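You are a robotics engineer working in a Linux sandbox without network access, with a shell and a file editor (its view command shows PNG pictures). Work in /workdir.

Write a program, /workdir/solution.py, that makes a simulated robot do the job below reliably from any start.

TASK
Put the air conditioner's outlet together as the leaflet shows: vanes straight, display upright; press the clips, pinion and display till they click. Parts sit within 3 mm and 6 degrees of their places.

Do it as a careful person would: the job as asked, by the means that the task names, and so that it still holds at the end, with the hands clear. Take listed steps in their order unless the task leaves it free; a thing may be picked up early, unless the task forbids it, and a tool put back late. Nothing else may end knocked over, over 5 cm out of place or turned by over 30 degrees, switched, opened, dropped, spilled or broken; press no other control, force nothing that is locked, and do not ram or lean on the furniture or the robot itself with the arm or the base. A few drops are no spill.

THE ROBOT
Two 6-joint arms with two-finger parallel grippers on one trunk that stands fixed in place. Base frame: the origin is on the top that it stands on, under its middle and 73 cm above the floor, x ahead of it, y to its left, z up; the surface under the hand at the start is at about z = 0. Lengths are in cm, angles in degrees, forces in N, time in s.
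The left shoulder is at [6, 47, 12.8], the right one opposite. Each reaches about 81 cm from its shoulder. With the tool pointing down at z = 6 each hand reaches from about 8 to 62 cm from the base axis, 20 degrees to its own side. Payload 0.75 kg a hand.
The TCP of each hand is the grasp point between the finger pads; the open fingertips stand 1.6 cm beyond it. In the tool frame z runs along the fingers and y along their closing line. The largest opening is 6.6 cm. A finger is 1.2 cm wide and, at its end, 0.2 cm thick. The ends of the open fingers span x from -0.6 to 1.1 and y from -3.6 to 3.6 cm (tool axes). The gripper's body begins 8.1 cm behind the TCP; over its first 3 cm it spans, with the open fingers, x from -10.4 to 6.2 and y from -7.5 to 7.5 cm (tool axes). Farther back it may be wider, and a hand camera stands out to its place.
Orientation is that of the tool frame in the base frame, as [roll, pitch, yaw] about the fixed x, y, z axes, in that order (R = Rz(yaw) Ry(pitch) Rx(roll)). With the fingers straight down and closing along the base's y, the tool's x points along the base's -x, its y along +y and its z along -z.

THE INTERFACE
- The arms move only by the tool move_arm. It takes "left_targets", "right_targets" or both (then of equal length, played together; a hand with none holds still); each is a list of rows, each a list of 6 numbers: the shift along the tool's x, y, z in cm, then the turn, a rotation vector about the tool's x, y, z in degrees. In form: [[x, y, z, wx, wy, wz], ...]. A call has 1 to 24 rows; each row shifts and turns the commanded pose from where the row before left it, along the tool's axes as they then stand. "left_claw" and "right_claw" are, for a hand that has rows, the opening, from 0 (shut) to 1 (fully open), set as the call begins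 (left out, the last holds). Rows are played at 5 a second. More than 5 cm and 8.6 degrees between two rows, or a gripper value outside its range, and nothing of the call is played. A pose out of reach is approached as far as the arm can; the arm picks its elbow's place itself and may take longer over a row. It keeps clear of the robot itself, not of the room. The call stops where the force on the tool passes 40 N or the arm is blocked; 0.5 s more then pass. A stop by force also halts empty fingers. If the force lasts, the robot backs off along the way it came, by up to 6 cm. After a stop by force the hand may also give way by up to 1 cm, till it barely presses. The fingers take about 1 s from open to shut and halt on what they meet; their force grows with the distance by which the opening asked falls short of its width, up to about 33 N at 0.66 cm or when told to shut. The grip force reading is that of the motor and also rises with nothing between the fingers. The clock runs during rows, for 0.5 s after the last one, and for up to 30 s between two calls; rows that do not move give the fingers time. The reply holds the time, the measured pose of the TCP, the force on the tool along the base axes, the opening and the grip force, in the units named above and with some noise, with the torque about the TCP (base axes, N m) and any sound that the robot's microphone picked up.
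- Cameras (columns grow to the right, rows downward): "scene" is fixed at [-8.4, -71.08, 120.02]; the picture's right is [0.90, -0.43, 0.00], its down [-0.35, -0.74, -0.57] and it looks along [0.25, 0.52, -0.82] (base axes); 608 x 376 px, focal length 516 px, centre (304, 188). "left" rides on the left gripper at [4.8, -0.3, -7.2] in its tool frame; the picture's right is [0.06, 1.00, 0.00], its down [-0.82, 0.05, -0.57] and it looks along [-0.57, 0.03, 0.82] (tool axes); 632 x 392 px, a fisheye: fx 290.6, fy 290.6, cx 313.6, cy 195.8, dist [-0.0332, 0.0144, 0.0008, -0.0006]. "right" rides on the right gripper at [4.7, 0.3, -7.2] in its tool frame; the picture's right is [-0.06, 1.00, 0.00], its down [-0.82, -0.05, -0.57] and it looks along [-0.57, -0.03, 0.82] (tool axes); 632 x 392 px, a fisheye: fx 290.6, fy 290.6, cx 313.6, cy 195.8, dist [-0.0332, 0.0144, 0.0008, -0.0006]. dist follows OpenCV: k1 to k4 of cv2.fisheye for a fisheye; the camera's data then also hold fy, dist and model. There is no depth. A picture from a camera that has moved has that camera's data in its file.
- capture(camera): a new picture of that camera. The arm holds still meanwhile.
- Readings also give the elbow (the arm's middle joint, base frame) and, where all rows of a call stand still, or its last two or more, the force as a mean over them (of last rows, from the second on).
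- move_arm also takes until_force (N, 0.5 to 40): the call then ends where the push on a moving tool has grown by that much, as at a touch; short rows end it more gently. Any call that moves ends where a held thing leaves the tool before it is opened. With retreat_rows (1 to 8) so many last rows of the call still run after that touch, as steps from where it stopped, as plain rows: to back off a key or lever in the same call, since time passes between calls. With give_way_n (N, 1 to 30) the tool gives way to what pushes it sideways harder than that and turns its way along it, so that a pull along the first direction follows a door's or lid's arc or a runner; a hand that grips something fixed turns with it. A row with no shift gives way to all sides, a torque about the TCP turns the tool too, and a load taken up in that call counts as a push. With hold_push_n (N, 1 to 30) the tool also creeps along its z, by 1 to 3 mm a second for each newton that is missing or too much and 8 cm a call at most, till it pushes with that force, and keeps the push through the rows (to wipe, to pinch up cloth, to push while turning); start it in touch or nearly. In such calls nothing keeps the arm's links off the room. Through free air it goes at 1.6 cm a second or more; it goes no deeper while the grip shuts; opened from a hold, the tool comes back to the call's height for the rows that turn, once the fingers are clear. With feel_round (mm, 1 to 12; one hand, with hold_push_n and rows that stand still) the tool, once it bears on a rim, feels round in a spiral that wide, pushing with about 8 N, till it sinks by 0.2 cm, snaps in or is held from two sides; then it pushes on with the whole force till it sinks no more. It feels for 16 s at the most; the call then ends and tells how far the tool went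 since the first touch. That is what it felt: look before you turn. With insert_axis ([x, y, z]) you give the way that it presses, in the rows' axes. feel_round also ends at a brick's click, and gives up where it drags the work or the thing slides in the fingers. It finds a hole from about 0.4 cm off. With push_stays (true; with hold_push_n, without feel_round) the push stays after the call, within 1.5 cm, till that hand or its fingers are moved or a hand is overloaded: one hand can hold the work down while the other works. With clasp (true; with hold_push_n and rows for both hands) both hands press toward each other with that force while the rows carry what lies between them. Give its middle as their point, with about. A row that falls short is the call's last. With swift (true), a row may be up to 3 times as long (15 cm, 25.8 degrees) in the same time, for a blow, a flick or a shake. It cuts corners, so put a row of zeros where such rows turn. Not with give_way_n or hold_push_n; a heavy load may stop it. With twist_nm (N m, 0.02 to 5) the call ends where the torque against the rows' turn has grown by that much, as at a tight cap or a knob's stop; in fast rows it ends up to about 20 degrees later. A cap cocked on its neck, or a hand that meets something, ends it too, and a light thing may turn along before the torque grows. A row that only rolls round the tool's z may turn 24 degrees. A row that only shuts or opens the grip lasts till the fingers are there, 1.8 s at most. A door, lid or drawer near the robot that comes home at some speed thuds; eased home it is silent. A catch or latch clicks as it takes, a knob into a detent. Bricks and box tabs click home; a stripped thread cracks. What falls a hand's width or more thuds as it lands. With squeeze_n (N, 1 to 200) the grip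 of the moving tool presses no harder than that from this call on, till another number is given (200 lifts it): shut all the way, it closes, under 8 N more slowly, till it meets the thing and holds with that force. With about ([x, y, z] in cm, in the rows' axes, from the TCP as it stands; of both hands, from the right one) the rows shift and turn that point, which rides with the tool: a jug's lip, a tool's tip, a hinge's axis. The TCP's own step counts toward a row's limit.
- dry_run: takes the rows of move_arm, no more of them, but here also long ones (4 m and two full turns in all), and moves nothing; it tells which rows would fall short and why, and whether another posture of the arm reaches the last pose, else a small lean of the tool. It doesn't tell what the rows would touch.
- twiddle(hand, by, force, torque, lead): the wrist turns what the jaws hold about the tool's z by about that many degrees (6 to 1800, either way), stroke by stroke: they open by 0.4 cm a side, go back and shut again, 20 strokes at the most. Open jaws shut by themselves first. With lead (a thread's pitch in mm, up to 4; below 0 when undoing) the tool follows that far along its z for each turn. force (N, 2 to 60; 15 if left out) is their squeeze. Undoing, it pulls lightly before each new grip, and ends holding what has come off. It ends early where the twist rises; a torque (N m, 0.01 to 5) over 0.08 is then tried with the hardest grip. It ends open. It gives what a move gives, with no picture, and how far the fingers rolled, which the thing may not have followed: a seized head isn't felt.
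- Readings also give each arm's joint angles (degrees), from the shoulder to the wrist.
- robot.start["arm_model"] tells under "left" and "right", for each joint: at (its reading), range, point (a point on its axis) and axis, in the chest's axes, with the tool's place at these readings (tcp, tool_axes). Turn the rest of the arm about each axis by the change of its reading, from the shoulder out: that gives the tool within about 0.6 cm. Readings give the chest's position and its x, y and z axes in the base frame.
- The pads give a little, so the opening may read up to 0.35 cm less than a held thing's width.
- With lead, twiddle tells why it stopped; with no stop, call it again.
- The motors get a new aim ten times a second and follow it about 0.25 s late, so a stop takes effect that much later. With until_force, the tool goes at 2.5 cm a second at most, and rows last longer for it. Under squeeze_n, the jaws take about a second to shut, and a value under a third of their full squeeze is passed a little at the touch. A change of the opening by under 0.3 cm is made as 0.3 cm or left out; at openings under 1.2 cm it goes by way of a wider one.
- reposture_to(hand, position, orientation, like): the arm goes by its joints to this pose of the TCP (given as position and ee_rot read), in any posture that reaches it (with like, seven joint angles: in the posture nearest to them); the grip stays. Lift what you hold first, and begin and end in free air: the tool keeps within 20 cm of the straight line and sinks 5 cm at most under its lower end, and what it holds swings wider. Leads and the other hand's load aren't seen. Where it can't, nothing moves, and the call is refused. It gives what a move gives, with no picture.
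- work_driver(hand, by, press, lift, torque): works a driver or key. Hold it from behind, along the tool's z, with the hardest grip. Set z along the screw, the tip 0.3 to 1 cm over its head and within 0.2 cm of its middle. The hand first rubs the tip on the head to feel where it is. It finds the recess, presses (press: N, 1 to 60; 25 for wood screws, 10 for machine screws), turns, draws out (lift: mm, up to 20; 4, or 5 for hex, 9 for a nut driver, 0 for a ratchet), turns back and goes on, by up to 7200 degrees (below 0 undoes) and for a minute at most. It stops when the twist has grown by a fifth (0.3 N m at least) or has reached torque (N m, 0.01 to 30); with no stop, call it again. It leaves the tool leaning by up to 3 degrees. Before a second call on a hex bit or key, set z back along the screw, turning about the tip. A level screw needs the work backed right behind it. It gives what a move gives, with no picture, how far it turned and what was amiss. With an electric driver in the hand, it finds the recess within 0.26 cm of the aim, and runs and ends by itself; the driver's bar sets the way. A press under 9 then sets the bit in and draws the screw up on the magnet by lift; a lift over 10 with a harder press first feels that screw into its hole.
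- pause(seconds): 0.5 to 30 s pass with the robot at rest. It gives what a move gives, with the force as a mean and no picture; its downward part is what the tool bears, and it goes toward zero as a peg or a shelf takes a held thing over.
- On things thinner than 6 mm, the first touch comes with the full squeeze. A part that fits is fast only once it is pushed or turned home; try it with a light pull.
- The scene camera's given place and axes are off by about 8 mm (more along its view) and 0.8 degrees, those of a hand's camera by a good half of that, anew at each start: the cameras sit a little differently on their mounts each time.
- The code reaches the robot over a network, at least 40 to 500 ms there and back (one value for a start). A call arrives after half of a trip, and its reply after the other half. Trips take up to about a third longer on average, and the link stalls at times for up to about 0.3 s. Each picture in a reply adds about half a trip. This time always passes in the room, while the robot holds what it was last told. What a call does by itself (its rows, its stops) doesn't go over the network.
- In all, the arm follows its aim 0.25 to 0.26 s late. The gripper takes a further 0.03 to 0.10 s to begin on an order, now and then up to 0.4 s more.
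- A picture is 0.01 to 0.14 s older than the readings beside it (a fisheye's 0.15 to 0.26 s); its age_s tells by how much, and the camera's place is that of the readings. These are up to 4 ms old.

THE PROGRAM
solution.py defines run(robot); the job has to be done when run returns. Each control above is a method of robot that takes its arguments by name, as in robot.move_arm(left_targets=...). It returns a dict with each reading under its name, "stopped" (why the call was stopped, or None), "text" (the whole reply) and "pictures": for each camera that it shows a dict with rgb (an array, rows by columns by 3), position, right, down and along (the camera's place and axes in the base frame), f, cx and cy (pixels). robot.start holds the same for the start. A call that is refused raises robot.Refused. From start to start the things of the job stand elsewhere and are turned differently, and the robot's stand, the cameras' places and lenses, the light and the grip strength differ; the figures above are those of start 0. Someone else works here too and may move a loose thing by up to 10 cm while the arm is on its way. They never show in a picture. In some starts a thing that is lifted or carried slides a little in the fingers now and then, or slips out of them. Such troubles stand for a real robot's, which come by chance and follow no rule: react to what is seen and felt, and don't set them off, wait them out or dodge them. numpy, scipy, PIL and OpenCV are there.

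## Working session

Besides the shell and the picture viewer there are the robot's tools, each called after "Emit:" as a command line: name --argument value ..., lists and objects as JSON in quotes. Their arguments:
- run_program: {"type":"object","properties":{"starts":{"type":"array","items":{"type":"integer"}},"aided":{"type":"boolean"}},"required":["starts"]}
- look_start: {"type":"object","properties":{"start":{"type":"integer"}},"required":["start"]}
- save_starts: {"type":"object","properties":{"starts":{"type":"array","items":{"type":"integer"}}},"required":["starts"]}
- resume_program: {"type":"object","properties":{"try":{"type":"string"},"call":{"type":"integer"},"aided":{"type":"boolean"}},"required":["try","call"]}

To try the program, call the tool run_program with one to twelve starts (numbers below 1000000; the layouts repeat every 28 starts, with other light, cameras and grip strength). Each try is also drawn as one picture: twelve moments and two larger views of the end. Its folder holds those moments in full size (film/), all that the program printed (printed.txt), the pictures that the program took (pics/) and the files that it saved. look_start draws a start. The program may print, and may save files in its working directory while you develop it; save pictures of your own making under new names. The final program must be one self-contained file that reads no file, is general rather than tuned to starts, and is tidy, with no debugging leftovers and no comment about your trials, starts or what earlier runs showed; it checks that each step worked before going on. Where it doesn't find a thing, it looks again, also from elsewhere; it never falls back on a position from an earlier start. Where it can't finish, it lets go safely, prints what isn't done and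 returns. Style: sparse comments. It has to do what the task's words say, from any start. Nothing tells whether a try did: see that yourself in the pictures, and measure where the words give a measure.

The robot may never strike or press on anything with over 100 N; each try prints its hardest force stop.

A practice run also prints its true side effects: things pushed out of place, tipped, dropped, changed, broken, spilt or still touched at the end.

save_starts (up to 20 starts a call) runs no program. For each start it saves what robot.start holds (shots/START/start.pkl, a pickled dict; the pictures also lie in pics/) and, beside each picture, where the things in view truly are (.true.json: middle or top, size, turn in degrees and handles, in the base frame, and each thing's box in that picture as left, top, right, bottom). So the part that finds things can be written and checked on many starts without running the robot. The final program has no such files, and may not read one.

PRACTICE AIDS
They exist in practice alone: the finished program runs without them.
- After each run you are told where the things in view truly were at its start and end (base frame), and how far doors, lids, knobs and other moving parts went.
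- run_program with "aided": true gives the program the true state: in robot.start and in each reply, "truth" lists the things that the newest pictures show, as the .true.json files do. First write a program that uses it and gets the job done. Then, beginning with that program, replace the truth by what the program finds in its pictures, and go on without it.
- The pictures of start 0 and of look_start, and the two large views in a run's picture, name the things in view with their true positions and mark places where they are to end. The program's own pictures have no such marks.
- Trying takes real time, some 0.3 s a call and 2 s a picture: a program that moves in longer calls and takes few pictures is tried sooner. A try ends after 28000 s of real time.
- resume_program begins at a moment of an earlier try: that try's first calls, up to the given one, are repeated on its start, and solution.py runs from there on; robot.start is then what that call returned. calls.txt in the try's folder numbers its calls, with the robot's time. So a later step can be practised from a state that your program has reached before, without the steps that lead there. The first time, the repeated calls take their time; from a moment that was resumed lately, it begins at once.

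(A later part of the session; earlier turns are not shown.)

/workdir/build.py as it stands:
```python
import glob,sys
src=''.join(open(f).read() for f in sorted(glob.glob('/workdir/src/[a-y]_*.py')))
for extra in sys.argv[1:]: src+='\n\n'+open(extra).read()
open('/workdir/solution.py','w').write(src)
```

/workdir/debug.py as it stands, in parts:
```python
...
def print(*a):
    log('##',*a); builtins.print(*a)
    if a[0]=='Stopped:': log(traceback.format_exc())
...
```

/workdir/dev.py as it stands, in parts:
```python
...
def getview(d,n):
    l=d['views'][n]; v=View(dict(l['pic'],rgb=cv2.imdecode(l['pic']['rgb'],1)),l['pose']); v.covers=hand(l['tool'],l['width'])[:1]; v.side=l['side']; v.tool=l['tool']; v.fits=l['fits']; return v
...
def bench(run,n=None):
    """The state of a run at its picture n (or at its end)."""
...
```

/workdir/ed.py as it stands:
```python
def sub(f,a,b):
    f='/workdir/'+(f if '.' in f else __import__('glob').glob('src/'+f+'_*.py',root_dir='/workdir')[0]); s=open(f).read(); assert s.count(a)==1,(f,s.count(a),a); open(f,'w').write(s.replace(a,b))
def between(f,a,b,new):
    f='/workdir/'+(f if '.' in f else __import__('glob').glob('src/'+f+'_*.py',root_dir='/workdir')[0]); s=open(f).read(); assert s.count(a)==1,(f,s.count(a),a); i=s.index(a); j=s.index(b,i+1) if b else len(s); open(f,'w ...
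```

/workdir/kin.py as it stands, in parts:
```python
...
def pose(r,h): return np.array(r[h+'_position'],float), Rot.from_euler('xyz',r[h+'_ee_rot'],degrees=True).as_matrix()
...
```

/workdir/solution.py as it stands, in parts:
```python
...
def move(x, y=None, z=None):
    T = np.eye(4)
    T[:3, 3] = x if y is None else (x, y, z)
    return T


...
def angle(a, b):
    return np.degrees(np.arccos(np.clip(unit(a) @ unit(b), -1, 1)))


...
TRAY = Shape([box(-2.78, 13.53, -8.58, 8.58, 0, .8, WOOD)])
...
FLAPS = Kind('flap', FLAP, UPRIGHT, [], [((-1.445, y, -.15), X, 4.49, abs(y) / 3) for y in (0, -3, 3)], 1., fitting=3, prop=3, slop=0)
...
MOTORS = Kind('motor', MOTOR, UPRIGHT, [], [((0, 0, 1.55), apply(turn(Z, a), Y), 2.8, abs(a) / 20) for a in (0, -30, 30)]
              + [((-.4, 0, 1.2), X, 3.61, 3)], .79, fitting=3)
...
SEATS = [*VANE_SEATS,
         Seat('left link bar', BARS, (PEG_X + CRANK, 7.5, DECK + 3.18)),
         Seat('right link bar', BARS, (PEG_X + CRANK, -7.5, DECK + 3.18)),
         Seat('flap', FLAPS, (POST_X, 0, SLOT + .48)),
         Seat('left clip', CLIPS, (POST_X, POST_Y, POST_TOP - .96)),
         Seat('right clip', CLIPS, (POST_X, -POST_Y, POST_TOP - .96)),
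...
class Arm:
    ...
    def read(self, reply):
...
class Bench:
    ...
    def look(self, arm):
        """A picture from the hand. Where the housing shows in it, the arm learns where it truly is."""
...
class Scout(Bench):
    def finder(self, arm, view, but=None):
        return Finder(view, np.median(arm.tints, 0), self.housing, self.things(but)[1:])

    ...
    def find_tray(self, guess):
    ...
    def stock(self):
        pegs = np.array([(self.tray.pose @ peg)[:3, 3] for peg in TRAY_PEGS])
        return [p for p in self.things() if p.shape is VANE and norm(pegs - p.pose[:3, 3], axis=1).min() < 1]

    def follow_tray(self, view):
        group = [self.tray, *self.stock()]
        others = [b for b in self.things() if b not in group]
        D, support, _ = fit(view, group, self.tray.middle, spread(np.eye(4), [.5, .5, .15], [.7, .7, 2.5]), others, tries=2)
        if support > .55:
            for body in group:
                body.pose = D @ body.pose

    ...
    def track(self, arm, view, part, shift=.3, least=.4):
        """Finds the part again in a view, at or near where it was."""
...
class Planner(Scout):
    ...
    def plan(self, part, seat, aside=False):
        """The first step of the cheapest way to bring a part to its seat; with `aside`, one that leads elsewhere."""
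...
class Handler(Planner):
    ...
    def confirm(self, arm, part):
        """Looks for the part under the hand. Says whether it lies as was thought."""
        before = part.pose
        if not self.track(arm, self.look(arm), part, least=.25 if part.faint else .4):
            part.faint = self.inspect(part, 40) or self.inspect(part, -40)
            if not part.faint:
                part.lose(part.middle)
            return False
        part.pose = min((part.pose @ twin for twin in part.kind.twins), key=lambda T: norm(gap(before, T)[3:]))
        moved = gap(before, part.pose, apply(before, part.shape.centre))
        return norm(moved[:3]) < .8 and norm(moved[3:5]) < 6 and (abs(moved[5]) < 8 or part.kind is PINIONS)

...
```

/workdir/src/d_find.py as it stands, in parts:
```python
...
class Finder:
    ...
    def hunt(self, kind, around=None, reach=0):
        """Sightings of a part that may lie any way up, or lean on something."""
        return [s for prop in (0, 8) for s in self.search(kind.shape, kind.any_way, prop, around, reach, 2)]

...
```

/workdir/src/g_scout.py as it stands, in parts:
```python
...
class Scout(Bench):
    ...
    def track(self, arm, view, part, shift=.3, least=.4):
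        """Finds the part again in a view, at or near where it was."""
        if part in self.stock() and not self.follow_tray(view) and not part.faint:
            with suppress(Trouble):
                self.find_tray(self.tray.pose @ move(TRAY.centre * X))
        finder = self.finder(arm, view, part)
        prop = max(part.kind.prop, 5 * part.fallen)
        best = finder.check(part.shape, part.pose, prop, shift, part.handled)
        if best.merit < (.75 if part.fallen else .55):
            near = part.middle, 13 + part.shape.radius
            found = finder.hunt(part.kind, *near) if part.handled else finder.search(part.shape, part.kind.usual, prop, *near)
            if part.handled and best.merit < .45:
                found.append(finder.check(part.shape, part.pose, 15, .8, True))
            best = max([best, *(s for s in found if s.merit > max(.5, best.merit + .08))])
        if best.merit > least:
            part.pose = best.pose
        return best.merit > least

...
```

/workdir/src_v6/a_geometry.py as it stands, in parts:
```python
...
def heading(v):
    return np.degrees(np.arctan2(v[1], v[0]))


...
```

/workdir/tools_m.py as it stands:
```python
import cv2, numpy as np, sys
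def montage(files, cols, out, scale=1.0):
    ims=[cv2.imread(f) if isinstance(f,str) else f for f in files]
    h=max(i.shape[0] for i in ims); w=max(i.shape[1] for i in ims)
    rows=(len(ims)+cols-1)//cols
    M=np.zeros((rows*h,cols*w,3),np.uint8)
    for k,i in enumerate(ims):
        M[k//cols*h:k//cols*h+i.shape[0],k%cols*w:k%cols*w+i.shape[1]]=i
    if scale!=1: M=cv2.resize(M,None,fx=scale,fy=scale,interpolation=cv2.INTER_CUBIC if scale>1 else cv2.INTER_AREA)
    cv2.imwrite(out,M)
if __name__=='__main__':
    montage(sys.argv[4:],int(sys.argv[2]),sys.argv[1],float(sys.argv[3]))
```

```bash
cd /workdir && export OMP_NUM_THREADS=1 OPENBLAS_NUM_THREADS=1 && cat > tmp/e8.py <<'E'
from ed import *
sub('g',"""        if part in self.stock() and not self.follow_tray(view) and not part.faint:
            with suppress(Trouble):
                self.find_tray(self.tray.pose @ move(TRAY.centre * X))
""","")
sub('i',"""        before = part.pose
        if not self.track(arm, self.look(arm), part, least=.25 if part.faint else .4):
""","""        before, view = part.pose, self.look(arm)
        if part in self.stock() and not self.follow_tray(view) and not part.faint:
            part.faint = True
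            self.find_tray(self.tray.pose @ move(TRAY.centre * X))
            return False
        if not self.track(arm, view, part, least=.25 if part.faint else .4):
""")
E
python3 tmp/e8.py && python3 build.py debug.py && python3 -c "
import importlib.util as u
s=u.spec_from_file_location('s','solution.py'); m=u.module_from_spec(s); s.loader.exec_module(m); print('ok')" && rm -f log.txt && cat > tmp/t3.py <<'E'
exec(open('dev.py').read())
b,d=bench('029_start85',123)
flap=[p for p in b.parts if p.kind is FLAPS][0]; flap.handled=flap.fallen=True
print(flap.pose.round(2)); print(b.flap_rest.pose[:3,3])
s=b.plan(flap,SEATS[10]); print(s and (s.arm.side,(flap.pose@s.grasp).round(2),s.width,s.end.round(2),s.final))
b,d=bench('029_start78',188)
m=[p for p in b.parts if p.kind is MOTORS][0]; v=getview(d,188); f=b.finder(b.right,v,m)
m.pose=max(f.hunt(MOTORS,np.array([30,-24,1.]),5)).pose
for i in range(4):
    s=b.plan(m,SEATS[13]); print(m.middle,angle(m.pose[:3,2],Z),s and (s.arm.side,s.width,s.final))
    if not s or s.final: break
    m.pose=s.place.pose
E
python3 tmp/t3.py
```

```text
ok
[[-1.    0.07  0.06 40.94]
 [-0.07 -1.    0.01 -1.29]
 [ 0.06  0.01  1.    0.44]
 [ 0.    0.    0.    1.  ]]
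[35.51 -2.07  0.  ]
('right', array([[ -0.07,   1.  ,  -0.06,  42.08],
       [  1.  ,   0.07,  -0.01, -16.84],
       [ -0.01,  -0.06,  -1.  ,   2.07],
       [  0.  ,   0.  ,   0.  ,   1.  ]]), np.float64(0.56), array([[ 1.  ,  0.  , -0.04, 10.71],
       [ 0.  ,  1.  ,  0.  , -9.  ],
       [ 0.04,  0.  ,  1.  ,  0.39],
       [ 0.  ,  0.  ,  0.  ,  1.  ]]), np.False_)
[ 30.2  -24.57   0.83] 141.61878089627757 ('right', np.float64(3.61), np.False_)
[12.76 -9.45  1.28] 89.99999999990997 ('right', np.float64(3.61), np.False_)
[13.02 -9.09  1.45] 0.00016206414022627367 ('right', np.float64(2.8), np.True_)
```

```bash
cd /workdir && export OMP_NUM_THREADS=1 OPENBLAS_NUM_THREADS=1 && cat > tmp/t3.py <<'E'
exec(open('dev.py').read())
b,d=bench('029_start85',123)
m=[p for p in b.parts if p.kind is FLAPS][0]
print(heading(b.flap_rest.pose[:3,0]))
for i in range(5):
    s=b.plan(m,SEATS[10]); print(m.middle,heading(m.pose[:3,0]),s and (s.arm.side,s.width,s.final,(m.pose@s.grasp)[:3,3]))
    if not s or s.final: break
    m.pose=s.place.pose
E
python3 tmp/t3.py
```

```text
2.976761727335684
[42.39 -1.19  0.5 ] -176.2008465805146 ('right', np.float64(0.56), np.False_, array([ 42.08, -16.84,   2.07]))
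[ 9.26 -9.    0.49] 0.0 ('right', np.float64(4.49), np.True_, array([ 9.2 , -8.69,  1.9 ]))
```

Emit:
run_program --starts '[79,82,89,90,106,107,108,109,110,111]'

```text
start 79: the program ran to its end; ended at 1498 s after 1075 calls; force stops 0; side effects: none; picture: runs/030_start79/film.png
truly, at the start (base frame, cm): air vane middle [18.8, 38.1, 3.5], turned -72.0 degrees; air vane middle [20.2, 34.1, 3.5], turned -72.0 degrees; air vane middle [21.5, 30.1, 3.5], turned -72.0 degrees; air vane middle [22.8, 26.1, 3.5], turned -72.0 degrees; air vane middle [27.2, 40.9, 3.5], turned -72.0 degrees; air vane middle [28.5, 36.9, 3.5], turned -72.0 degrees; air vane middle [29.8, 32.9, 3.5], turned -72.0 degrees; air vane middle [31.2, 28.9, 3.5], turned -72.0 degrees; link bar middle [11.1, -30.6, 1.2], turned 60.0 degrees; link bar middle [15.1, -18.6, 1.2], turned -177.0 degrees; louvre flap middle [42.2, 5.8, 1.6], turned -99.0 degrees; swing motor middle [45.1, -37.9, 1.5], turned 164.0 degrees; bearing clip middle [41.1, -25.1, 0.6], turned 56.0 degrees; bearing clip middle [13.1, -33.5, 0.6], turned -179.0 degrees; drive pinion middle [12.9, -4.2, 0.9], turned 61.0 degrees; display module middle [34.8, -29.6, 1.1], turned 105.0 degrees
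truly, at the end (base frame, cm): air vane middle [29.7, 35.1, 3.5], turned -69.0 degrees; air vane middle [29.8, -10.0, 3.5], turned -89.0 degrees; air vane middle [29.8, 8.5, 3.5], turned -90.0 degrees; air vane middle [29.8, 15.5, 3.5], turned -90.0 degrees; air vane middle [25.9, 49.7, 3.5], turned -41.0 degrees; air vane middle [29.8, -6.5, 3.5], turned -89.0 degrees; air vane middle [29.8, 5.0, 3.5], turned -90.0 degrees; air vane middle [29.8, 12.0, 3.5], turned -90.0 degrees; link bar middle [11.1, -30.6, 1.2], turned 60.0 degrees; link bar middle [15.1, -18.6, 1.2], turned -177.0 degrees; louvre flap middle [42.2, 5.8, 1.6], turned -99.0 degrees; swing motor middle [45.1, -37.9, 1.5], turned 164.0 degrees; bearing clip middle [41.1, -25.1, 0.6], turned 56.0 degrees; bearing clip middle [13.1, -33.5, 0.6], turned -179.0 degrees; drive pinion middle [12.9, -4.2, 0.9], turned 61.0 degrees; display module middle [34.8, -29.6, 1.1], turned 105.0 degrees
the left arm would meet the robot
the left arm would meet the robot
the left arm would meet the robot
the left arm would meet the robot
the left arm would meet the robot
the left arm would meet the robot
the left arm would meet the robot
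the left arm would meet the robot
the left arm would meet the robot
the left arm would meet the robot
the left arm would meet the robot
the left arm would meet the robot
the left arm would meet the robot
Stopped: the vane 6 could not be put in
Not done: vane 5, vane 6, left link bar, right link bar, flap, left clip, right clip, motor, pinion, display
MB 218 cpu 221 calls 843 pics 130 clock 1498

start 82: the program ran to its end; ended at 754 s after 375 calls; force stops 0; side effects: none; picture: runs/030_start82/film.png
truly, at the start (base frame, cm): air vane middle [22.0, 38.2, 3.5], turned -119.0 degrees; air vane middle [19.9, 34.5, 3.5], turned -119.0 degrees; air vane middle [17.9, 30.8, 3.5], turned -119.0 degrees; air vane middle [15.9, 27.1, 3.5], turned -119.0 degrees; air vane middle [29.7, 34.0, 3.5], turned -119.0 degrees; air vane middle [27.7, 30.3, 3.5], turned -119.0 degrees; air vane middle [25.7, 26.6, 3.5], turned -119.0 degrees; air vane middle [23.7, 22.9, 3.5], turned -119.0 degrees; link bar middle [36.9, -37.9, 0.8], turned -47.0 degrees; link bar middle [47.6, -35.9, 1.2], turned -14.0 degrees; louvre flap middle [40.1, -3.3, 1.6], turned -92.0 degrees; swing motor middle [26.6, -27.0, 1.5], turned 174.0 degrees; bearing clip middle [17.2, -28.7, 0.6], turned 48.0 degrees; bearing clip middle [45.0, -27.5, 0.6], turned 176.0 degrees; drive pinion middle [7.1, -30.3, 0.9], turned -145.0 degrees; display module middle [21.6, -46.8, 1.1], turned 110.0 degrees
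truly, at the end (base frame, cm): air vane middle [19.9, 34.5, 3.5], turned -119.0 degrees; air vane middle [17.9, 30.8, 3.5], turned -119.0 degrees; air vane middle [15.9, 27.1, 3.5], turned -119.0 degrees; air vane middle [25.7, 26.6, 3.5], turned -119.0 degrees; air vane middle [23.7, 22.9, 3.5], turned -119.0 degrees; link bar middle [36.9, -37.9, 0.8], turned -47.0 degrees; link bar middle [47.6, -35.9, 1.2], turned -14.0 degrees; louvre flap middle [40.1, -3.3, 1.6], turned -92.0 degrees; swing motor middle [26.6, -27.0, 1.5], turned 174.0 degrees; bearing clip middle [17.2, -28.7, 0.6], turned 48.0 degrees; bearing clip middle [45.0, -27.5, 0.6], turned 176.0 degrees; drive pinion middle [7.1, -30.3, 0.9], turned -145.0 degrees; display module middle [21.6, -46.8, 1.1], turned 110.0 degrees; link bar rest middle [32.2, -37.0, 0.6], turned -105.0 degrees; vane peg board middle [22.6, 30.7, 1.0], turned -119.0 degrees
the fingers missed the link bar
the fingers missed the link bar
Stopped: a link bar could not be moved out of the way
Not done: vane 1, vane 2, vane 3, vane 4, vane 5, vane 6, vane 7, vane 8, left link bar, right link bar, flap, left clip, right clip, motor, pinion, display
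MB 219 cpu 130 calls 289 pics 71 clock 754

start 89: the program ran to its end; ended at 2095 s after 1523 calls; force stops 0; side effects: none; picture: runs/030_start89/film.png
truly, at the start (base frame, cm): air vane middle [26.8, 36.5, 3.5], turned -78.0 degrees; air vane middle [27.7, 32.4, 3.5], turned -78.0 degrees; air vane middle [28.6, 28.3, 3.5], turned -78.0 degrees; air vane middle [29.5, 24.2, 3.5], turned -78.0 degrees; air vane middle [35.4, 38.4, 3.5], turned -78.0 degrees; air vane middle [36.3, 34.3, 3.5], turned -78.0 degrees; air vane middle [37.2, 30.2, 3.5], turned -78.0 degrees; air vane middle [38.1, 26.1, 3.5], turned -78.0 degrees; link bar middle [18.5, -35.6, 1.2], turned 99.0 degrees; link bar middle [13.2, -8.5, 1.2], turned -46.0 degrees; louvre flap middle [45.2, -0.2, 1.6], turned -94.0 degrees; swing motor middle [37.9, -51.6, 1.5], turned 155.0 degrees; bearing clip middle [14.8, -6.7, 0.6], turned -51.0 degrees; bearing clip middle [42.8, -38.1, 0.6], turned 68.0 degrees; drive pinion middle [37.7, -17.7, 0.9], turned 6.0 degrees; display module middle [58.8, -30.1, 1.1], turned -145.0 degrees
truly, at the end (base frame, cm): air vane middle [29.8, -8.0, 3.5], turned -91.0 degrees; air vane middle [29.8, -15.0, 3.5], turned -92.0 degrees; air vane middle [29.8, 7.0, 3.5], turned -90.0 degrees; air vane middle [29.8, 10.5, 3.5], turned -90.0 degrees; air vane middle [29.8, -4.5, 3.5], turned -89.0 degrees; air vane middle [29.8, -11.5, 3.5], turned -90.0 degrees; air vane middle [29.8, 0.0, 3.5], turned -89.0 degrees; air vane middle [29.8, 3.5, 3.5], turned -89.0 degrees; link bar middle [31.6, -9.7, 5.2], turned 90.0 degrees; link bar middle [31.7, 5.3, 5.2], turned -90.0 degrees; louvre flap middle [22.6, -2.2, 3.2],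 turned -90.0 degrees; swing motor middle [29.4, -20.3, 2.3], turned -89.0 degrees; bearing clip middle [24.0, 12.8, 3.6], turned 90.0 degrees; bearing clip middle [24.0, -17.4, 3.6], turned 90.0 degrees; drive pinion middle [29.8, -20.3, 3.7], turned 16.0 degrees; display module middle [29.0, 15.8, 1.9], turned -90.0 degrees
The outlet is put together.
MB 278 cpu 189 calls 1356 pics 167 clock 2095

start 90: the program ran to its end; ended at 2215 s after 1509 calls; force stops 0; side effects: none; picture: runs/030_start90/film.png
truly, at the start (base frame, cm): air vane middle [29.6, 39.9, 3.5], turned -112.0 degrees; air vane middle [28.0, 36.0, 3.5], turned -112.0 degrees; air vane middle [26.5, 32.1, 3.5], turned -112.0 degrees; air vane middle [24.9, 28.2, 3.5], turned -112.0 degrees; air vane middle [37.8, 36.6, 3.5], turned -112.0 degrees; air vane middle [36.2, 32.7, 3.5], turned -112.0 degrees; air vane middle [34.6, 28.8, 3.5], turned -112.0 degrees; air vane middle [33.0, 24.9, 3.5], turned -112.0 degrees; link bar middle [10.0, -28.2, 1.2], turned -21.0 degrees; link bar middle [34.8, -45.0, 1.2], turned -11.0 degrees; louvre flap middle [37.8, 1.8, 1.6], turned -100.0 degrees; swing motor middle [29.0, -29.2, 1.5], turned -162.0 degrees; bearing clip middle [54.1, -24.8, 0.6], turned 63.0 degrees; bearing clip middle [35.5, -30.8, 0.6], turned -20.0 degrees; drive pinion middle [41.3, -27.6, 0.9], turned -109.0 degrees; display module middle [36.0, -20.8, 1.1], turned -120.0 degrees
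truly, at the end (base frame, cm): air vane middle [24.8, 0.5, 3.5], turned -90.0 degrees; air vane middle [24.8, -6.5, 3.5], turned -90.0 degrees; air vane middle [24.8, 5.0, 3.5], turned -89.0 degrees; air vane middle [24.8, 15.5, 3.5], turned -90.0 degrees; air vane middle [24.8, -3.0, 3.5], turned -90.0 degrees; air vane middle [24.8, -10.0, 3.5], turned -89.0 degrees; air vane middle [24.8, 8.5, 3.5], turned -89.0 degrees; air vane middle [24.8, 12.0, 3.5], turned -90.0 degrees; link bar middle [26.6, 10.4, 5.2], turned 90.0 degrees; link bar middle [26.6, -4.8, 5.2], turned 90.0 degrees; louvre flap middle [17.6, 2.7, 3.2], turned -90.0 degrees; swing motor middle [24.4, -15.3, 2.3], turned -89.0 degrees; bearing clip middle [19.0, -12.4, 3.6], turned 90.0 degrees; bearing clip middle [19.0, 17.8, 3.6], turned -90.0 degrees; drive pinion middle [24.8, -15.3, 3.7], turned -74.0 degrees; display module middle [24.0, 20.8, 1.9], turned -90.0 degrees
The outlet is put together.
MB 277 cpu 246 calls 1337 pics 170 clock 2215

start 106: the program ran to its end; ended at 2598 s after 1610 calls; force stops 0; side effects: none; picture: runs/030_start106/film.png
truly, at the start (base frame, cm): air vane middle [30.0, 37.7, 3.5], turned -98.0 degrees; air vane middle [29.4, 33.6, 3.5], turned -98.0 degrees; air vane middle [28.8, 29.4, 3.5], turned -98.0 degrees; air vane middle [28.2, 25.2, 3.5], turned -98.0 degrees; air vane middle [38.7, 36.5, 3.5], turned -98.0 degrees; air vane middle [38.1, 32.3, 3.5], turned -98.0 degrees; air vane middle [37.5, 28.2, 3.5], turned -98.0 degrees; air vane middle [36.9, 24.0, 3.5], turned -98.0 degrees; link bar middle [39.9, -39.9, 1.2], turned 115.0 degrees; link bar middle [37.4, -6.1, 1.2], turned -87.0 degrees; louvre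 flap middle [43.6, -4.0, 1.6], turned -90.0 degrees; swing motor middle [25.5, -27.5, 1.5], turned 59.0 degrees; bearing clip middle [17.1, -7.2, 0.6], turned 37.0 degrees; bearing clip middle [50.6, -42.8, 0.6], turned 94.0 degrees; drive pinion middle [34.3, -26.9, 0.9], turned 141.0 degrees; display module middle [45.8, -28.1, 1.1], turned 44.0 degrees
truly, at the end (base frame, cm): air vane middle [29.8, -4.5, 3.5], turned -90.0 degrees; air vane middle [29.8, -11.5, 3.5], turned -90.0 degrees; air vane middle [29.8, 3.5, 3.5], turned -90.0 degrees; air vane middle [29.8, 10.5, 3.5], turned -91.0 degrees; air vane middle [29.8, -8.0, 3.5], turned -90.0 degrees; air vane middle [29.8, -15.0, 3.5], turned -90.0 degrees; air vane middle [29.8, 0.0, 3.5], turned -89.0 degrees; air vane middle [29.8, 7.0, 3.5], turned -90.0 degrees; link bar middle [31.6, -9.8, 5.2], turned -90.0 degrees; link bar middle [31.6, 5.3, 5.2], turned -90.0 degrees; louvre flap middle [22.6, -2.3, 3.2], turned -90.0 degrees; swing motor middle [29.4, -20.3, 2.3], turned -89.0 degrees; bearing clip middle [24.0, 12.8, 3.6], turned -90.0 degrees; bearing clip middle [24.0, -17.4, 3.6], turned 89.0 degrees; drive pinion middle [29.8, -20.3, 3.7], turned 163.0 degrees; display module middle [29.0, 15.8, 1.9], turned -90.0 degrees
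The outlet is put together.
MB 279 cpu 227 calls 1434 pics 175 clock 2598

start 107: the program ran to its end; ended at 2010 s after 1476 calls; force stops 0; side effects: none; picture: runs/030_start107/film.png
truly, at the start (base frame, cm): air vane middle [18.8, 38.1, 3.5], turned -72.0 degrees; air vane middle [20.2, 34.1, 3.5], turned -72.0 degrees; air vane middle [21.5, 30.1, 3.5], turned -72.0 degrees; air vane middle [22.8, 26.1, 3.5], turned -72.0 degrees; air vane middle [27.2, 40.9, 3.5], turned -72.0 degrees; air vane middle [28.5, 36.9, 3.5], turned -72.0 degrees; air vane middle [29.8, 32.9, 3.5], turned -72.0 degrees; air vane middle [31.2, 28.9, 3.5], turned -72.0 degrees; link bar middle [11.1, -30.6, 1.2], turned 60.0 degrees; link bar middle [15.1, -18.6, 1.2], turned -177.0 degrees; louvre flap middle [42.2, 5.8, 1.6], turned -99.0 degrees; swing motor middle [45.1, -37.9, 1.5], turned 164.0 degrees; bearing clip middle [41.1, -25.1, 0.6], turned 56.0 degrees; bearing clip middle [13.1, -33.5, 0.6], turned -179.0 degrees; drive pinion middle [12.9, -4.2, 0.9], turned 61.0 degrees; display module middle [34.8, -29.6, 1.1], turned 105.0 degrees
truly, at the end (base frame, cm): air vane middle [29.8, -3.0, 3.5], turned -91.0 degrees; air vane middle [29.8, -10.0, 3.5], turned -90.0 degrees; air vane middle [29.8, 8.5, 3.5], turned -90.0 degrees; air vane middle [29.8, 15.5, 3.5], turned -90.0 degrees; air vane middle [29.8, 0.5, 3.5], turned -89.0 degrees; air vane middle [29.8, -6.5, 3.5], turned -90.0 degrees; air vane middle [29.8, 5.0, 3.5], turned -89.0 degrees; air vane middle [29.8, 12.0, 3.5], turned -90.0 degrees; link bar middle [31.6, -4.8, 5.2], turned 90.0 degrees; link bar middle [31.7, 10.4, 5.2], turned -90.0 degrees; louvre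 flap middle [22.6, 2.7, 3.2], turned -90.0 degrees; swing motor middle [29.4, -15.3, 2.3], turned -89.0 degrees; bearing clip middle [24.0, 17.8, 3.6], turned -90.0 degrees; bearing clip middle [24.0, -12.4, 3.6], turned 90.0 degrees; drive pinion middle [29.8, -15.3, 3.7], turned 32.0 degrees; display module middle [29.0, 20.8, 1.9], turned -90.0 degrees
the right arm would meet the robot
the right arm would meet the robot
The outlet is put together.
MB 277 cpu 242 calls 1295 pics 160 clock 2010

start 108: the program ran to its end; ended at 2239 s after 1500 calls; force stops 0; side effects: none; picture: runs/030_start108/film.png
truly, at the start (base frame, cm): air vane middle [24.3, 35.5, 3.5], turned -105.0 degrees; air vane middle [23.2, 31.5, 3.5], turned -105.0 degrees; air vane middle [22.1, 27.4, 3.5], turned -105.0 degrees; air vane middle [21.1, 23.3, 3.5], turned -105.0 degrees; air vane middle [32.8, 33.3, 3.5], turned -105.0 degrees; air vane middle [31.7, 29.2, 3.5], turned -105.0 degrees; air vane middle [30.6, 25.1, 3.5], turned -105.0 degrees; air vane middle [29.6, 21.1, 3.5], turned -105.0 degrees; link bar middle [35.4, -14.6, 1.7], turned -93.0 degrees; link bar middle [14.8, -27.0, 1.2], turned 58.0 degrees; louvre flap middle [42.1, -7.4, 1.6], turned -89.0 degrees; swing motor middle [40.8, -29.0, 1.5], turned -60.0 degrees; bearing clip middle [12.7, -15.6, 0.6], turned 74.0 degrees; bearing clip middle [24.5, -26.3, 0.6], turned -67.0 degrees; drive pinion middle [52.3, -33.2, 0.9], turned 163.0 degrees; display module middle [46.3, -41.9, 1.1], turned 0.0 degrees
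truly, at the end (base frame, cm): air vane middle [29.8, -4.5, 3.5], turned -90.0 degrees; air vane middle [29.8, -11.5, 3.5], turned -90.0 degrees; air vane middle [29.8, 0.0, 3.5], turned -92.0 degrees; air vane middle [29.8, 7.0, 3.5], turned -92.0 degrees; air vane middle [29.8, -8.0, 3.5], turned -91.0 degrees; air vane middle [29.8, -15.0, 3.5], turned -90.0 degrees; air vane middle [29.8, 3.5, 3.5], turned -92.0 degrees; air vane middle [29.8, 10.5, 3.5], turned -89.0 degrees; link bar middle [31.6, 5.2, 5.2], turned -90.0 degrees; link bar middle [31.6, -9.8, 5.2], turned 90.0 degrees; louvre flap middle [22.6, -2.1, 3.2], turned -90.0 degrees; swing motor middle [29.4, -20.4, 2.3], turned -90.0 degrees; bearing clip middle [24.0, 12.8, 3.6], turned -90.0 degrees; bearing clip middle [24.0, -17.4, 3.6], turned 90.0 degrees; drive pinion middle [29.8, -20.4, 3.7], turned -160.0 degrees; display module middle [29.0, 15.8, 1.9], turned -90.0 degrees
The outlet is put together.
MB 279 cpu 209 calls 1333 pics 164 clock 2239

start 109: the program ran to its end; ended at 2388 s after 1638 calls; force stops 0; side effects: none; picture: runs/030_start109/film.png
truly, at the start (base frame, cm): air vane middle [24.0, 37.2, 3.5], turned -120.0 degrees; air vane middle [21.9, 33.6, 3.5], turned -120.0 degrees; air vane middle [19.7, 30.0, 3.5], turned -120.0 degrees; air vane middle [17.6, 26.3, 3.5], turned -120.0 degrees; air vane middle [31.6, 32.8, 3.5], turned -120.0 degrees; air vane middle [29.5, 29.2, 3.5], turned -120.0 degrees; air vane middle [27.3, 25.5, 3.5], turned -120.0 degrees; air vane middle [25.2, 21.9, 3.5], turned -120.0 degrees; link bar middle [15.9, -5.4, 1.2], turned 46.0 degrees; link bar middle [28.0, -51.0, 1.2], turned -51.0 degrees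; louvre flap middle [42.5, -4.0, 1.6], turned -83.0 degrees; swing motor middle [17.3, -15.6, 1.5], turned -164.0 degrees; bearing clip middle [26.7, -44.0, 0.6], turned 164.0 degrees; bearing clip middle [38.5, -37.1, 0.6], turned -141.0 degrees; drive pinion middle [12.1, -20.1, 0.9], turned -45.0 degrees; display module middle [65.1, -27.7, 1.1], turned -53.0 degrees
truly, at the end (base frame, cm): air vane middle [29.8, -4.5, 3.5], turned -90.0 degrees; air vane middle [29.8, -8.0, 3.5], turned -90.0 degrees; air vane middle [29.8, -15.0, 3.5], turned -89.0 degrees; air vane middle [29.8, 3.5, 3.5], turned -90.0 degrees; air vane middle [29.8, -11.5, 3.5], turned -90.0 degrees; air vane middle [29.8, 0.0, 3.5], turned -89.0 degrees; air vane middle [29.8, 7.0, 3.5], turned -90.0 degrees; air vane middle [29.8, 10.5, 3.5], turned -90.0 degrees; link bar middle [31.7, 5.2, 5.2], turned 90.0 degrees; link bar middle [31.7, -9.8, 5.2], turned 90.0 degrees; louvre flap middle [22.6, -2.3, 3.2], turned -90.0 degrees; swing motor middle [29.4, -20.3, 2.3], turned -89.0 degrees; bearing clip middle [24.0, -17.4, 3.6], turned 90.0 degrees; bearing clip middle [24.0, 12.8, 3.6], turned 90.0 degrees; drive pinion middle [29.8, -20.3, 3.7], turned -75.0 degrees; display module middle [29.0, 15.8, 1.9], turned -90.0 degrees
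The outlet is put together.
MB 277 cpu 240 calls 1465 pics 174 clock 2388

start 110: the program ran to its end; ended at 2901 s after 1754 calls; force stops 0; side effects: none; picture: runs/030_start110/film.png
truly, at the start (base frame, cm): air vane middle [22.0, 38.2, 3.5], turned -119.0 degrees; air vane middle [19.9, 34.5, 3.5], turned -119.0 degrees; air vane middle [17.9, 30.8, 3.5], turned -119.0 degrees; air vane middle [15.9, 27.1, 3.5], turned -119.0 degrees; air vane middle [29.7, 34.0, 3.5], turned -119.0 degrees; air vane middle [27.7, 30.3, 3.5], turned -119.0 degrees; air vane middle [25.7, 26.6, 3.5], turned -119.0 degrees; air vane middle [23.7, 22.9, 3.5], turned -119.0 degrees; link bar middle [36.9, -37.9, 0.8], turned -47.0 degrees; link bar middle [47.6, -35.9, 1.2], turned -14.0 degrees; louvre flap middle [40.1, -3.3, 1.6], turned -92.0 degrees; swing motor middle [26.6, -27.0, 1.5], turned 174.0 degrees; bearing clip middle [17.2, -28.7, 0.6], turned 48.0 degrees; bearing clip middle [45.0, -27.5, 0.6], turned 176.0 degrees; drive pinion middle [7.1, -30.3, 0.9], turned -145.0 degrees; display module middle [21.6, -46.8, 1.1], turned 110.0 degrees
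truly, at the end (base frame, cm): air vane middle [29.8, -4.6, 3.5], turned -92.0 degrees; air vane middle [29.8, -8.0, 3.5], turned -91.0 degrees; air vane middle [29.8, -15.0, 3.5], turned -89.0 degrees; air vane middle [29.8, 3.5, 3.5], turned -90.0 degrees; air vane middle [29.8, -11.5, 3.5], turned -91.0 degrees; air vane middle [29.8, 0.0, 3.5], turned -90.0 degrees; air vane middle [29.8, 7.0, 3.5], turned -90.0 degrees; air vane middle [29.8, 10.5, 3.5], turned -90.0 degrees; link bar middle [31.6, 5.1, 5.2], turned 90.0 degrees; link bar middle [31.7, -9.8, 5.2], turned 90.0 degrees; louvre flap middle [22.6, -2.3, 3.2], turned -90.0 degrees; swing motor middle [29.4, -20.3, 2.3], turned -91.0 degrees; bearing clip middle [24.0, 12.8, 3.6], turned -90.0 degrees; bearing clip middle [24.0, -17.4, 3.6], turned -90.0 degrees; drive pinion middle [29.8, -20.3, 3.7], turned -179.0 degrees; display module middle [29.0, 15.8, 1.9], turned -90.0 degrees
the right arm has no free way
the motor has slid in the fingers
The outlet is put together.
MB 280 cpu 256 calls 1569 pics 187 clock 2901

start 111: the program ran to its end; ended at 2330 s after 1574 calls; force stops 0; side effects: none; picture: runs/030_start111/film.png
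truly, at the start (base frame, cm): air vane middle [14.5, 33.7, 3.5], turned -55.0 degrees; air vane middle [16.9, 30.3, 3.5], turned -55.0 degrees; air vane middle [19.3, 26.8, 3.5], turned -55.0 degrees; air vane middle [21.8, 23.4, 3.5], turned -55.0 degrees; air vane middle [21.7, 38.7, 3.5], turned -55.0 degrees; air vane middle [24.1, 35.3, 3.5], turned -55.0 degrees; air vane middle [26.5, 31.9, 3.5], turned -55.0 degrees; air vane middle [29.0, 28.4, 3.5], turned -55.0 degrees; link bar middle [40.6, -24.1, 1.2], turned 20.0 degrees; link bar middle [18.3, -22.4, 0.6], turned -80.0 degrees; louvre flap middle [41.4, -2.3, 1.6], turned -90.0 degrees; swing motor middle [35.7, -37.9, 1.5], turned -65.0 degrees; bearing clip middle [35.3, 5.7, 0.6], turned 117.0 degrees; bearing clip middle [54.5, -27.0, 0.6], turned -99.0 degrees; drive pinion middle [30.3, -44.3, 0.9], turned -155.0 degrees; display module middle [45.8, -43.8, 1.1], turned 77.0 degrees
truly, at the end (base frame, cm): air vane middle [29.8, -8.0, 3.5], turned -90.0 degrees; air vane middle [29.8, -15.0, 3.5], turned -90.0 degrees; air vane middle [29.8, 3.5, 3.5], turned -90.0 degrees; air vane middle [29.8, 10.5, 3.5], turned -91.0 degrees; air vane middle [29.8, -4.5, 3.5], turned -91.0 degrees; air vane middle [29.8, -11.5, 3.5], turned -91.0 degrees; air vane middle [29.8, 0.0, 3.5], turned -90.0 degrees; air vane middle [29.8, 7.0, 3.5], turned -90.0 degrees; link bar middle [31.6, 5.2, 5.2], turned 90.0 degrees; link bar middle [31.7, -9.6, 5.2], turned -90.0 degrees; louvre flap middle [22.6, -2.2, 3.2], turned -90.0 degrees; swing motor middle [29.4, -20.3, 2.3], turned -90.0 degrees; bearing clip middle [24.0, 12.8, 3.6], turned -90.0 degrees; bearing clip middle [24.0, -17.4, 3.6],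 turned 90.0 degrees; drive pinion middle [29.8, -20.3, 3.7], turned -91.0 degrees; display module middle [29.0, 15.8, 2.0], turned -90.0 degrees
The outlet is put together.
MB 278 cpu 210 calls 1402 pics 169 clock 2330
```

```bash
cd /workdir && grep -v "  cmd\|steer\|fingers [0-9]\|> rise" runs/030_start82/log.txt | awk '/^\[5[0-9] /{f=1} f' | cut -c1-150 | head -40; echo =====;  grep "PLAN\|##\|not allowed" runs/030_start79/log.txt | cut -c1-170 | sed -n 5,32p
```

```text
[50 r c169 H 0.82 d[0.03 0.34 0.21]]
[51 l c173 H 0.73 d[-0.09  0.05 -0.22]]
[52 r c177 H 0.87 d[0.25 0.25 0.45]]
[53 r c180 H 0.88 d[-0.05  0.04  0.16]]
[54 l c184 H 0.67 d[0.05 0.26 0.03]]
   > find_tray
[55 l c187 H 0.81 d[-0.19  0.1  -0.14]]
   > inspect
[56 r c191 H 0.85 d[-0.4   0.3   0.05]]
     check DISPLAY 0.69 sup 0.85 shown 1.00 [-0.01  0.05  0.04 -0.31  0.39  0.14] [ 21.85 -46.51   1.14]
   > inspect
[57 r c194 H 0.90 d[ 0.26 -0.06 -0.13]]
     check BAR 0.73 sup 0.84 shown 0.71 [ 0.04 -0.05 -0.09  0.02 -3.28  0.08] [21.7  -1.17  2.08]
PLAN left link bar t473 c194 left from [21.7 -1.2  2.1] lean (-35, 3) w 1.28 -> [12.4 18.5  0. ] lean (50, 0) slop 5 up 0 
[58 l c198 H 0.68 d[-0.44 -0.15 -0.4 ]]
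     check BAR 0.38 sup 0.53 shown 0.45 [-0.01 -0.21 -0.11  0.39 -1.14  0.9 ] [21.68 -1.38  1.98]
     check BAR 0.26 sup 0.30 shown 0.79 [ 0.04  0.02  0.34  0.19 -2.31  0.22] [33.27 -1.76  1.76]
     check BAR 0.04 sup 0.34 shown 0.09 [-0.06 -0.1  -0.08 -0.28  0.27  1.51] [33.22 -1.86  1.68]
     check BAR 0.12 sup 0.16 shown 0.52 [ 0.22 -0.04  0.56 -0.49  1.46  4.38] [30.44 -3.06  4.6 ]
     check BAR 0.20 sup 0.22 shown 0.66 [-0.03 -0.15  0.35  0.21  0.29 -0.05] [31.57 -4.21  2.68]
     check BAR 0.15 sup 0.16 shown 0.68 [-0.05 -0.06 -0.04 -0.06 -0.14  0.9 ] [32.02 -7.44  2.01]
     check BAR 0.19 sup 0.22 shown 0.63 [ 0.24  0.29  0.16 -0.32 -0.03  0.76] [32.25 -4.89  1.7 ]
     check BAR 0.14 sup 0.19 shown 0.54 [ 0.03 -0.37  0.86  0.05 -0.21 -1.03] [30.56 -6.8   3.25]
   > inspect
[59 r c202 H 0.80 d[-0.03 -0.01  0.07]]
     check BAR 0.36 sup 0.55 shown 0.42 [-0.1   0.15 -0.25  0.24  2.35  0.45] [21.61 -1.02  1.83]
     check BAR 0.27 sup 0.37 shown 0.74 [-0.53 -0.05  0.08  0.02 -3.33  0.56] [21.02 -1.77  2.99]
     check BAR 0.29 sup 0.40 shown 0.67 [ 0.07 -0.13 -0.2   0.41  0.74  4.94] [21.08 -1.9   2.79]
     check BAR 0.57 sup 0.65 shown 0.63 [-0.64 -0.02  0.32  0.1  -0.78 -0.05] [21.71 -3.94  2.14]
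     check BAR 0.09 sup 0.09 shown 0.74 [-0.01  0.03 -0.12 -0.05  0.16 -0.19] [21.7  -3.91  2.02]
     check BAR 0.50 sup 0.54 shown 0.97 [ 0.01  0.06  0.09  0.1  -0.39 -0.89] [30.87  2.93  1.79]
     check BAR 0.15 sup 0.16 shown 0.84 [ 0.64  0.01  1.28  0.29  0.38 -1.27] [31.51  2.97  3.08]
     check BAR 0.31 sup 0.38 shown 0.88 [ 0.1  -0.01  0.17 -0.04  0.47  1.27] [32.21  1.82  1.72]
     check BAR 0.34 sup 0.37 shown 0.90 [-0.01  0.01  0.02  0.36 -1.6  -0.5 ] [32.21  1.84  1.74]
     check BAR 0.08 sup 0.11 shown 0.77 [ 0.13  0.12 -0.09  0.28 -0.23  0.47] [24.94 -2.68  2.02]
     check BAR 0.09 sup 0.12 shown 0.85 [ 0.76 -0.09  1.17 -0.15  0.38  0.63] [32.95  2.35  2.35]
PLAN left link bar t504 c202 right from [21.7 -3.9  2.1] lean (-39, 3) w 1.28 -> [12.5 18.3  0. ] lean (45, 0) slop 10 up 0 
[60 r c205 H 0.78 d[ 0.15 -0.23 -0.19]]
     check BAR 0.33 sup 0.70 shown 0.30 [-0.07  0.18 -0.26  0.72 -0.27  0.33] [21.63 -3.76  1.87]
     check BAR 0.41 sup 0.58 shown 0.79 [ 0.   -0.18  0.08  0.09 -6.26 -1.68] [33.44 -4.2   1.3 ]
=====
PLAN vane 8 t732 c443 left from [21.  33.7  3.6] lean (0, 0) w 0.24 -> [28.9 -0.1  0.8] lean (0, 0) slop 0 up 0 peg
PLAN vane 8 t818 c499 right from [30.1 -0.1  3.5] lean (0, 0) w 0.24 -> [ 28.7 -10.6   0.8] lean (0, 0) slop 0 up 0 SEAT
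PLAN vane 7 t902 c560 left from [29.4 36.3  3.6] lean (0, 0) w 0.24 -> [28.9 -0.1  0.8] lean (0, 0) slop 0 up 0 peg
PLAN vane 7 t986 c617 right from [30.1 -0.2  3.5] lean (0, 0) w 0.24 -> [28.8 -7.1  0.8] lean (0, 0) slop 0 up 0 SEAT
PLAN vane 6 t1068 c676 left from [19.7 37.8  3.6] lean (0, 0) w 0.24 -> [28.8 -3.6  0.8] lean (0, 0) slop 0 up 0 SEAT
     not allowed left [19.  37.5  7.8]
     not allowed left [19.  37.5  7.8]
     not allowed left [19.  37.5  7.8]
     not allowed left [19.  37.5  7.8]
     not allowed left [19.  37.5  7.8]
     not allowed left [19.  37.5  7.8]
     not allowed left [19.  37.5  7.8]
     not allowed left [19.  37.5  7.8]
     not allowed left [19.  37.5  7.8]
     not allowed left [19.  37.5  7.8]
     not allowed left [19.  37.5  7.8]
     not allowed left [19.  37.5  7.8]
     not allowed left [19.  37.5  7.8]
     not allowed left [19.  37.5  7.8]
     not allowed left [19.  37.5  7.8]
     not allowed left [19.  37.5  7.8]
     not allowed left [19.  37.5  7.8]
     not allowed left [19.  37.5  7.8]
     not allowed left [19.  37.5  7.8]
     not allowed left [19.  37.5  7.8]
     not allowed left [19.  37.5  7.8]
     not allowed left [19.  37.5  5. ]
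## the left arm would meet the robot
```

```bash
cd /workdir && grep "PLAN\|##\|not allowed" runs/030_start79/log.txt | cut -c1-150 | uniq -c | sed -n 10,60p; grep "PLAN\|##\|not allowed" runs/030_start107/log.txt | cut -c1-150 | uniq -c | sed -n 1,40p | grep -B3 -A3 "allowed\|##"
```

```text
     21      not allowed left [19.  37.5  7.8]
      1      not allowed left [19.  37.5  5. ]
      1 ## the left arm would meet the robot
      1 PLAN vane 6 t1084 c681 left from [19.7 37.7  3.6] lean (0, 0) w 0.24 -> [28.8 -3.6  0.8] lean (0, 0) slop 0 up 0 SEAT
      1      not allowed left [18.3 37.4  5. ]
      1 ## the left arm would meet the robot
      1 PLAN vane 6 t1100 c687 left from [19.6 37.8  3.6] lean (20, 0) w 0.24 -> [28.8 -3.6  0.8] lean (20, 0) slop 0 up 0 SEAT
      1      not allowed left [18.6 37.4  5. ]
      1 ## the left arm would meet the robot
      1 PLAN vane 6 t1122 c693 left from [19.7 37.7  3.6] lean (-20, 0) w 0.24 -> [28.8 -3.6  0.8] lean (-20, 0) slop 0 up 0 SEAT
      1 PLAN vane 6 t1147 c702 left from [19.5 39.4  3.6] lean (-20, 0) w 0.24 -> [29.5 34.1  0.8] lean (-20, 0) slop 0 up 0 peg
     18      not allowed left [19.5 39.   7.6]
      1 PLAN vane 6 t1162 c705 left from [19.3 39.7  3.6] lean (0, 0) w 0.24 -> [28.8 -3.6  0.8] lean (0, 0) slop 0 up 0 SEAT
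     20      not allowed left [19.9 38.5  7.8]
      1      not allowed left [18.7 39.2  5. ]
      1 ## the left arm would meet the robot
      1 PLAN vane 6 t1173 c709 left from [19.3 39.7  3.6] lean (0, 0) w 0.24 -> [28.8 -3.6  0.8] lean (0, 0) slop 0 up 0 SEAT
      1 PLAN vane 6 t1194 c718 left from [19.3 41.2  2.8] lean (-10, 0) w 0.24 -> [28.8 -3.6  0.8] lean (-10, 0) slop 0 up 0 SEAT
      1      not allowed left [18.4 39.5  4.1]
      1 ## the left arm would meet the robot
      1 PLAN vane 6 t1210 c723 left from [19.  41.   2.8] lean (0, 0) w 0.24 -> [28.8 -3.6  0.8] lean (0, 0) slop 0 up 0 SEAT
      2      not allowed left [19.4 41.1 12.4]
      1 PLAN vane 6 t1232 c731 left from [19.3 41.6  2.8] lean (1, 1) w 0.24 -> [28.8 -3.6  0.8] lean (0, 0) slop 0 up 0 SEAT
     20      not allowed left [21.1 39.9  7.5]
      1 PLAN vane 6 t1245 c734 left from [19.  41.5  3.6] lean (0, 0) w 0.24 -> [28.8 -3.6  0.8] lean (0, 0) slop 0 up 0 SEAT
      1      not allowed left [20.7 39.8  8.3]
      1      not allowed left [18.7 40.8  5. ]
      1 ## the left arm would meet the robot
      1 PLAN vane 6 t1258 c738 left from [19.1 41.5  3.6] lean (20, 0) w 0.24 -> [28.8 -3.6  0.8] lean (20, 0) slop 0 up 0 SEAT
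      1      not allowed left [18.5 40.5  5. ]
      1 ## the left arm would meet the robot
      1 PLAN vane 6 t1272 c743 left from [19.  41.5  3.6] lean (-30, 0) w 0.24 -> [28.8 -3.6  0.8] lean (-30, 0) slop 0 up 0 SEAT
      1      not allowed left [18.1 39.7  4.6]
      1 ## the left arm would meet the robot
      1 PLAN vane 6 t1294 c749 left from [19.  41.4  3.6] lean (10, 0) w 0.24 -> [28.9 -0.1  0.8] lean (10, 0) slop 0 up 0 peg
      1      not allowed left [18.4 40.4  5. ]
      1 ## the left arm would meet the robot
      1 PLAN vane 6 t1311 c754 left from [19.  41.5  3.6] lean (-20, 0) w 0.24 -> [29.5 34.1  0.8] lean (-20, 0) slop 0 up 0 peg
      1      not allowed left [18.8 41.1  4.8]
      1 ## the left arm would meet the robot
      1 PLAN vane 6 t1334 c760 left from [19.  41.5  3.6] lean (-40, 0) w 0.24 -> [29.5 34.1  0.8] lean (-40, 0) slop 0 up 0 peg
      1      not allowed left [19.  41.4  4.5]
      1 ## the left arm would meet the robot
      1 PLAN vane 6 t1350 c765 left from [19.1 41.5  3.6] lean (-20, 0) w 3.15 -> [29.5 34.1  0.8] lean (-20, 0) slop 0 up 0 peg
      1 PLAN vane 6 t1371 c772 left from [20.6 43.1  3.6] lean (-10, 0) w 0.24 -> [28.8 -3.6  0.8] lean (-10, 0) slop 0 up 0 SEAT
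      1      not allowed left [19.9 41.6  5.2]
      1 ## the left arm would meet the robot
      1 PLAN vane 6 t1387 c777 left from [20.7 43.1  3.6] lean (20, 0) w 0.24 -> [22.6 27.1  0.8] lean (20, 0) slop 0 up 0 peg
      1      not allowed left [20.1 42.2  5. ]
      1 ## the left arm would meet the robot
      1 PLAN vane 6 t1405 c782 left from [20.6 43.1  3.6] lean (-20, 0) w 0.24 -> [29.5 34.1  0.8] lean (-20, 0) slop 0 up 0 peg
      1 PLAN vane 8 t728 c472 right from [30.1 -0.2  3.6] lean (0, 0) w 0.24 -> [ 28.7 -10.6   0.8] lean (0, 0) slop 0 up 0 SEAT
      1 PLAN vane 7 t812 c534 left from [29.5 36.3  3.6] lean (15, 0) w 0.24 -> [28.8 -7.1  0.8] lean (15, 0) slop 0 up 0 SEAT
      1 PLAN vane 6 t901 c598 left from [19.9 38.   3.6] lean (0, 0) w 0.24 -> [28.8 -3.6  0.8] lean (0, 0) slop 0 up 0 SEAT
     15      not allowed left [19.1 37.7  7.8]
      1 PLAN vane 5 t980 c654 left from [28.3 40.5  3.6] lean (0, 0) w 0.24 -> [28.9 -0.1  0.8] lean (0, 0) slop 0 up 0 SEAT
      1 PLAN left link bar t1069 c716 right from [ 15.  -19.    1.2] lean (20, 0) w 0.90 -> [32.1  9.6  4. ] lean (20, 0) slop 0 up 0 SEAT
      1 PLAN right link bar t1167 c781 right from [ 10.9 -30.8   1.3] lean (0, 1) w 0.90 -> [31.8 -5.4  4. ] lean (0, 0) slop 0 up 0 SEAT
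--
      1 PLAN left clip t1308 c885 right from [ 40.9 -25.9   0.5] lean (-30, 0) w 2.70 -> [12.9 22.8  0. ] lean (50, 0) slop 10 up 0 
      1 PLAN left clip t1391 c925 left from [12.9 22.9  0.6] lean (0, 0) w 2.70 -> [24.6 17.3  2.8] lean (0, 0) slop 0 up 0 SEAT
      1 PLAN right clip t1466 c976 right from [ 12.8 -33.8   0.6] lean (-30, 0) w 2.70 -> [ 40.  -23.    0.7] lean (-25, 0) slop 5 up 90 
      1      not allowed right [ 13.6 -33.8   0.8]
      1 ## the right arm would meet the robot
      1 PLAN right clip t1494 c981 right from [ 12.8 -33.9   0.6] lean (30, 0) w 2.70 -> [ 13.  -13.5   0.8] lean (20, 0) slop 10 up 90 
      1      not allowed right [ 12.9 -33.9   1.1]
      1 ## the right arm would meet the robot
      1 PLAN right clip t1524 c987 right from [ 12.7 -33.9   0.6] lean (-15, 0) w 1.50 -> [ 13.  -13.5   0.6] lean (-15, 0) slop 0 up 90 
      1 PLAN right clip t1593 c1022 right from [ 13.  -12.8   0.5] lean (-25, 0) w 2.70 -> [ 40.  -21.8   0. ] lean (50, 0) slop 15 up 0 
      1 PLAN right clip t1667 c1060 right from [ 40.  -21.7   0.5] lean (0, 0) w 2.70 -> [ 24.1 -12.9   2.8] lean (0, 0) slop 0 up 0 SEAT
--
      1 PLAN pinion t1803 c1157 right from [13.1 -4.5  0.9] lean (0, 0) w 2.16 -> [ 29.8 -15.9   2.9] lean (0, 0) slop 0 up 0 SEAT
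      1 PLAN display t1868 c1205 right from [ 34.5 -30.3   1.1] lean (0, 0) w 3.20 -> [12. -0.  0.] lean (0, 0) slop 0 up 0 
      1 PLAN display t1924 c1240 left from [12.1  0.   1.1] lean (1, 0) w 3.20 -> [29.7 20.2  0.8] lean (0, 0) slop 0 up 0 SEAT
      1 ## The outlet is put together.
      1 ## MB 277 cpu 242 calls 1295 pics 160 clock 2010
```

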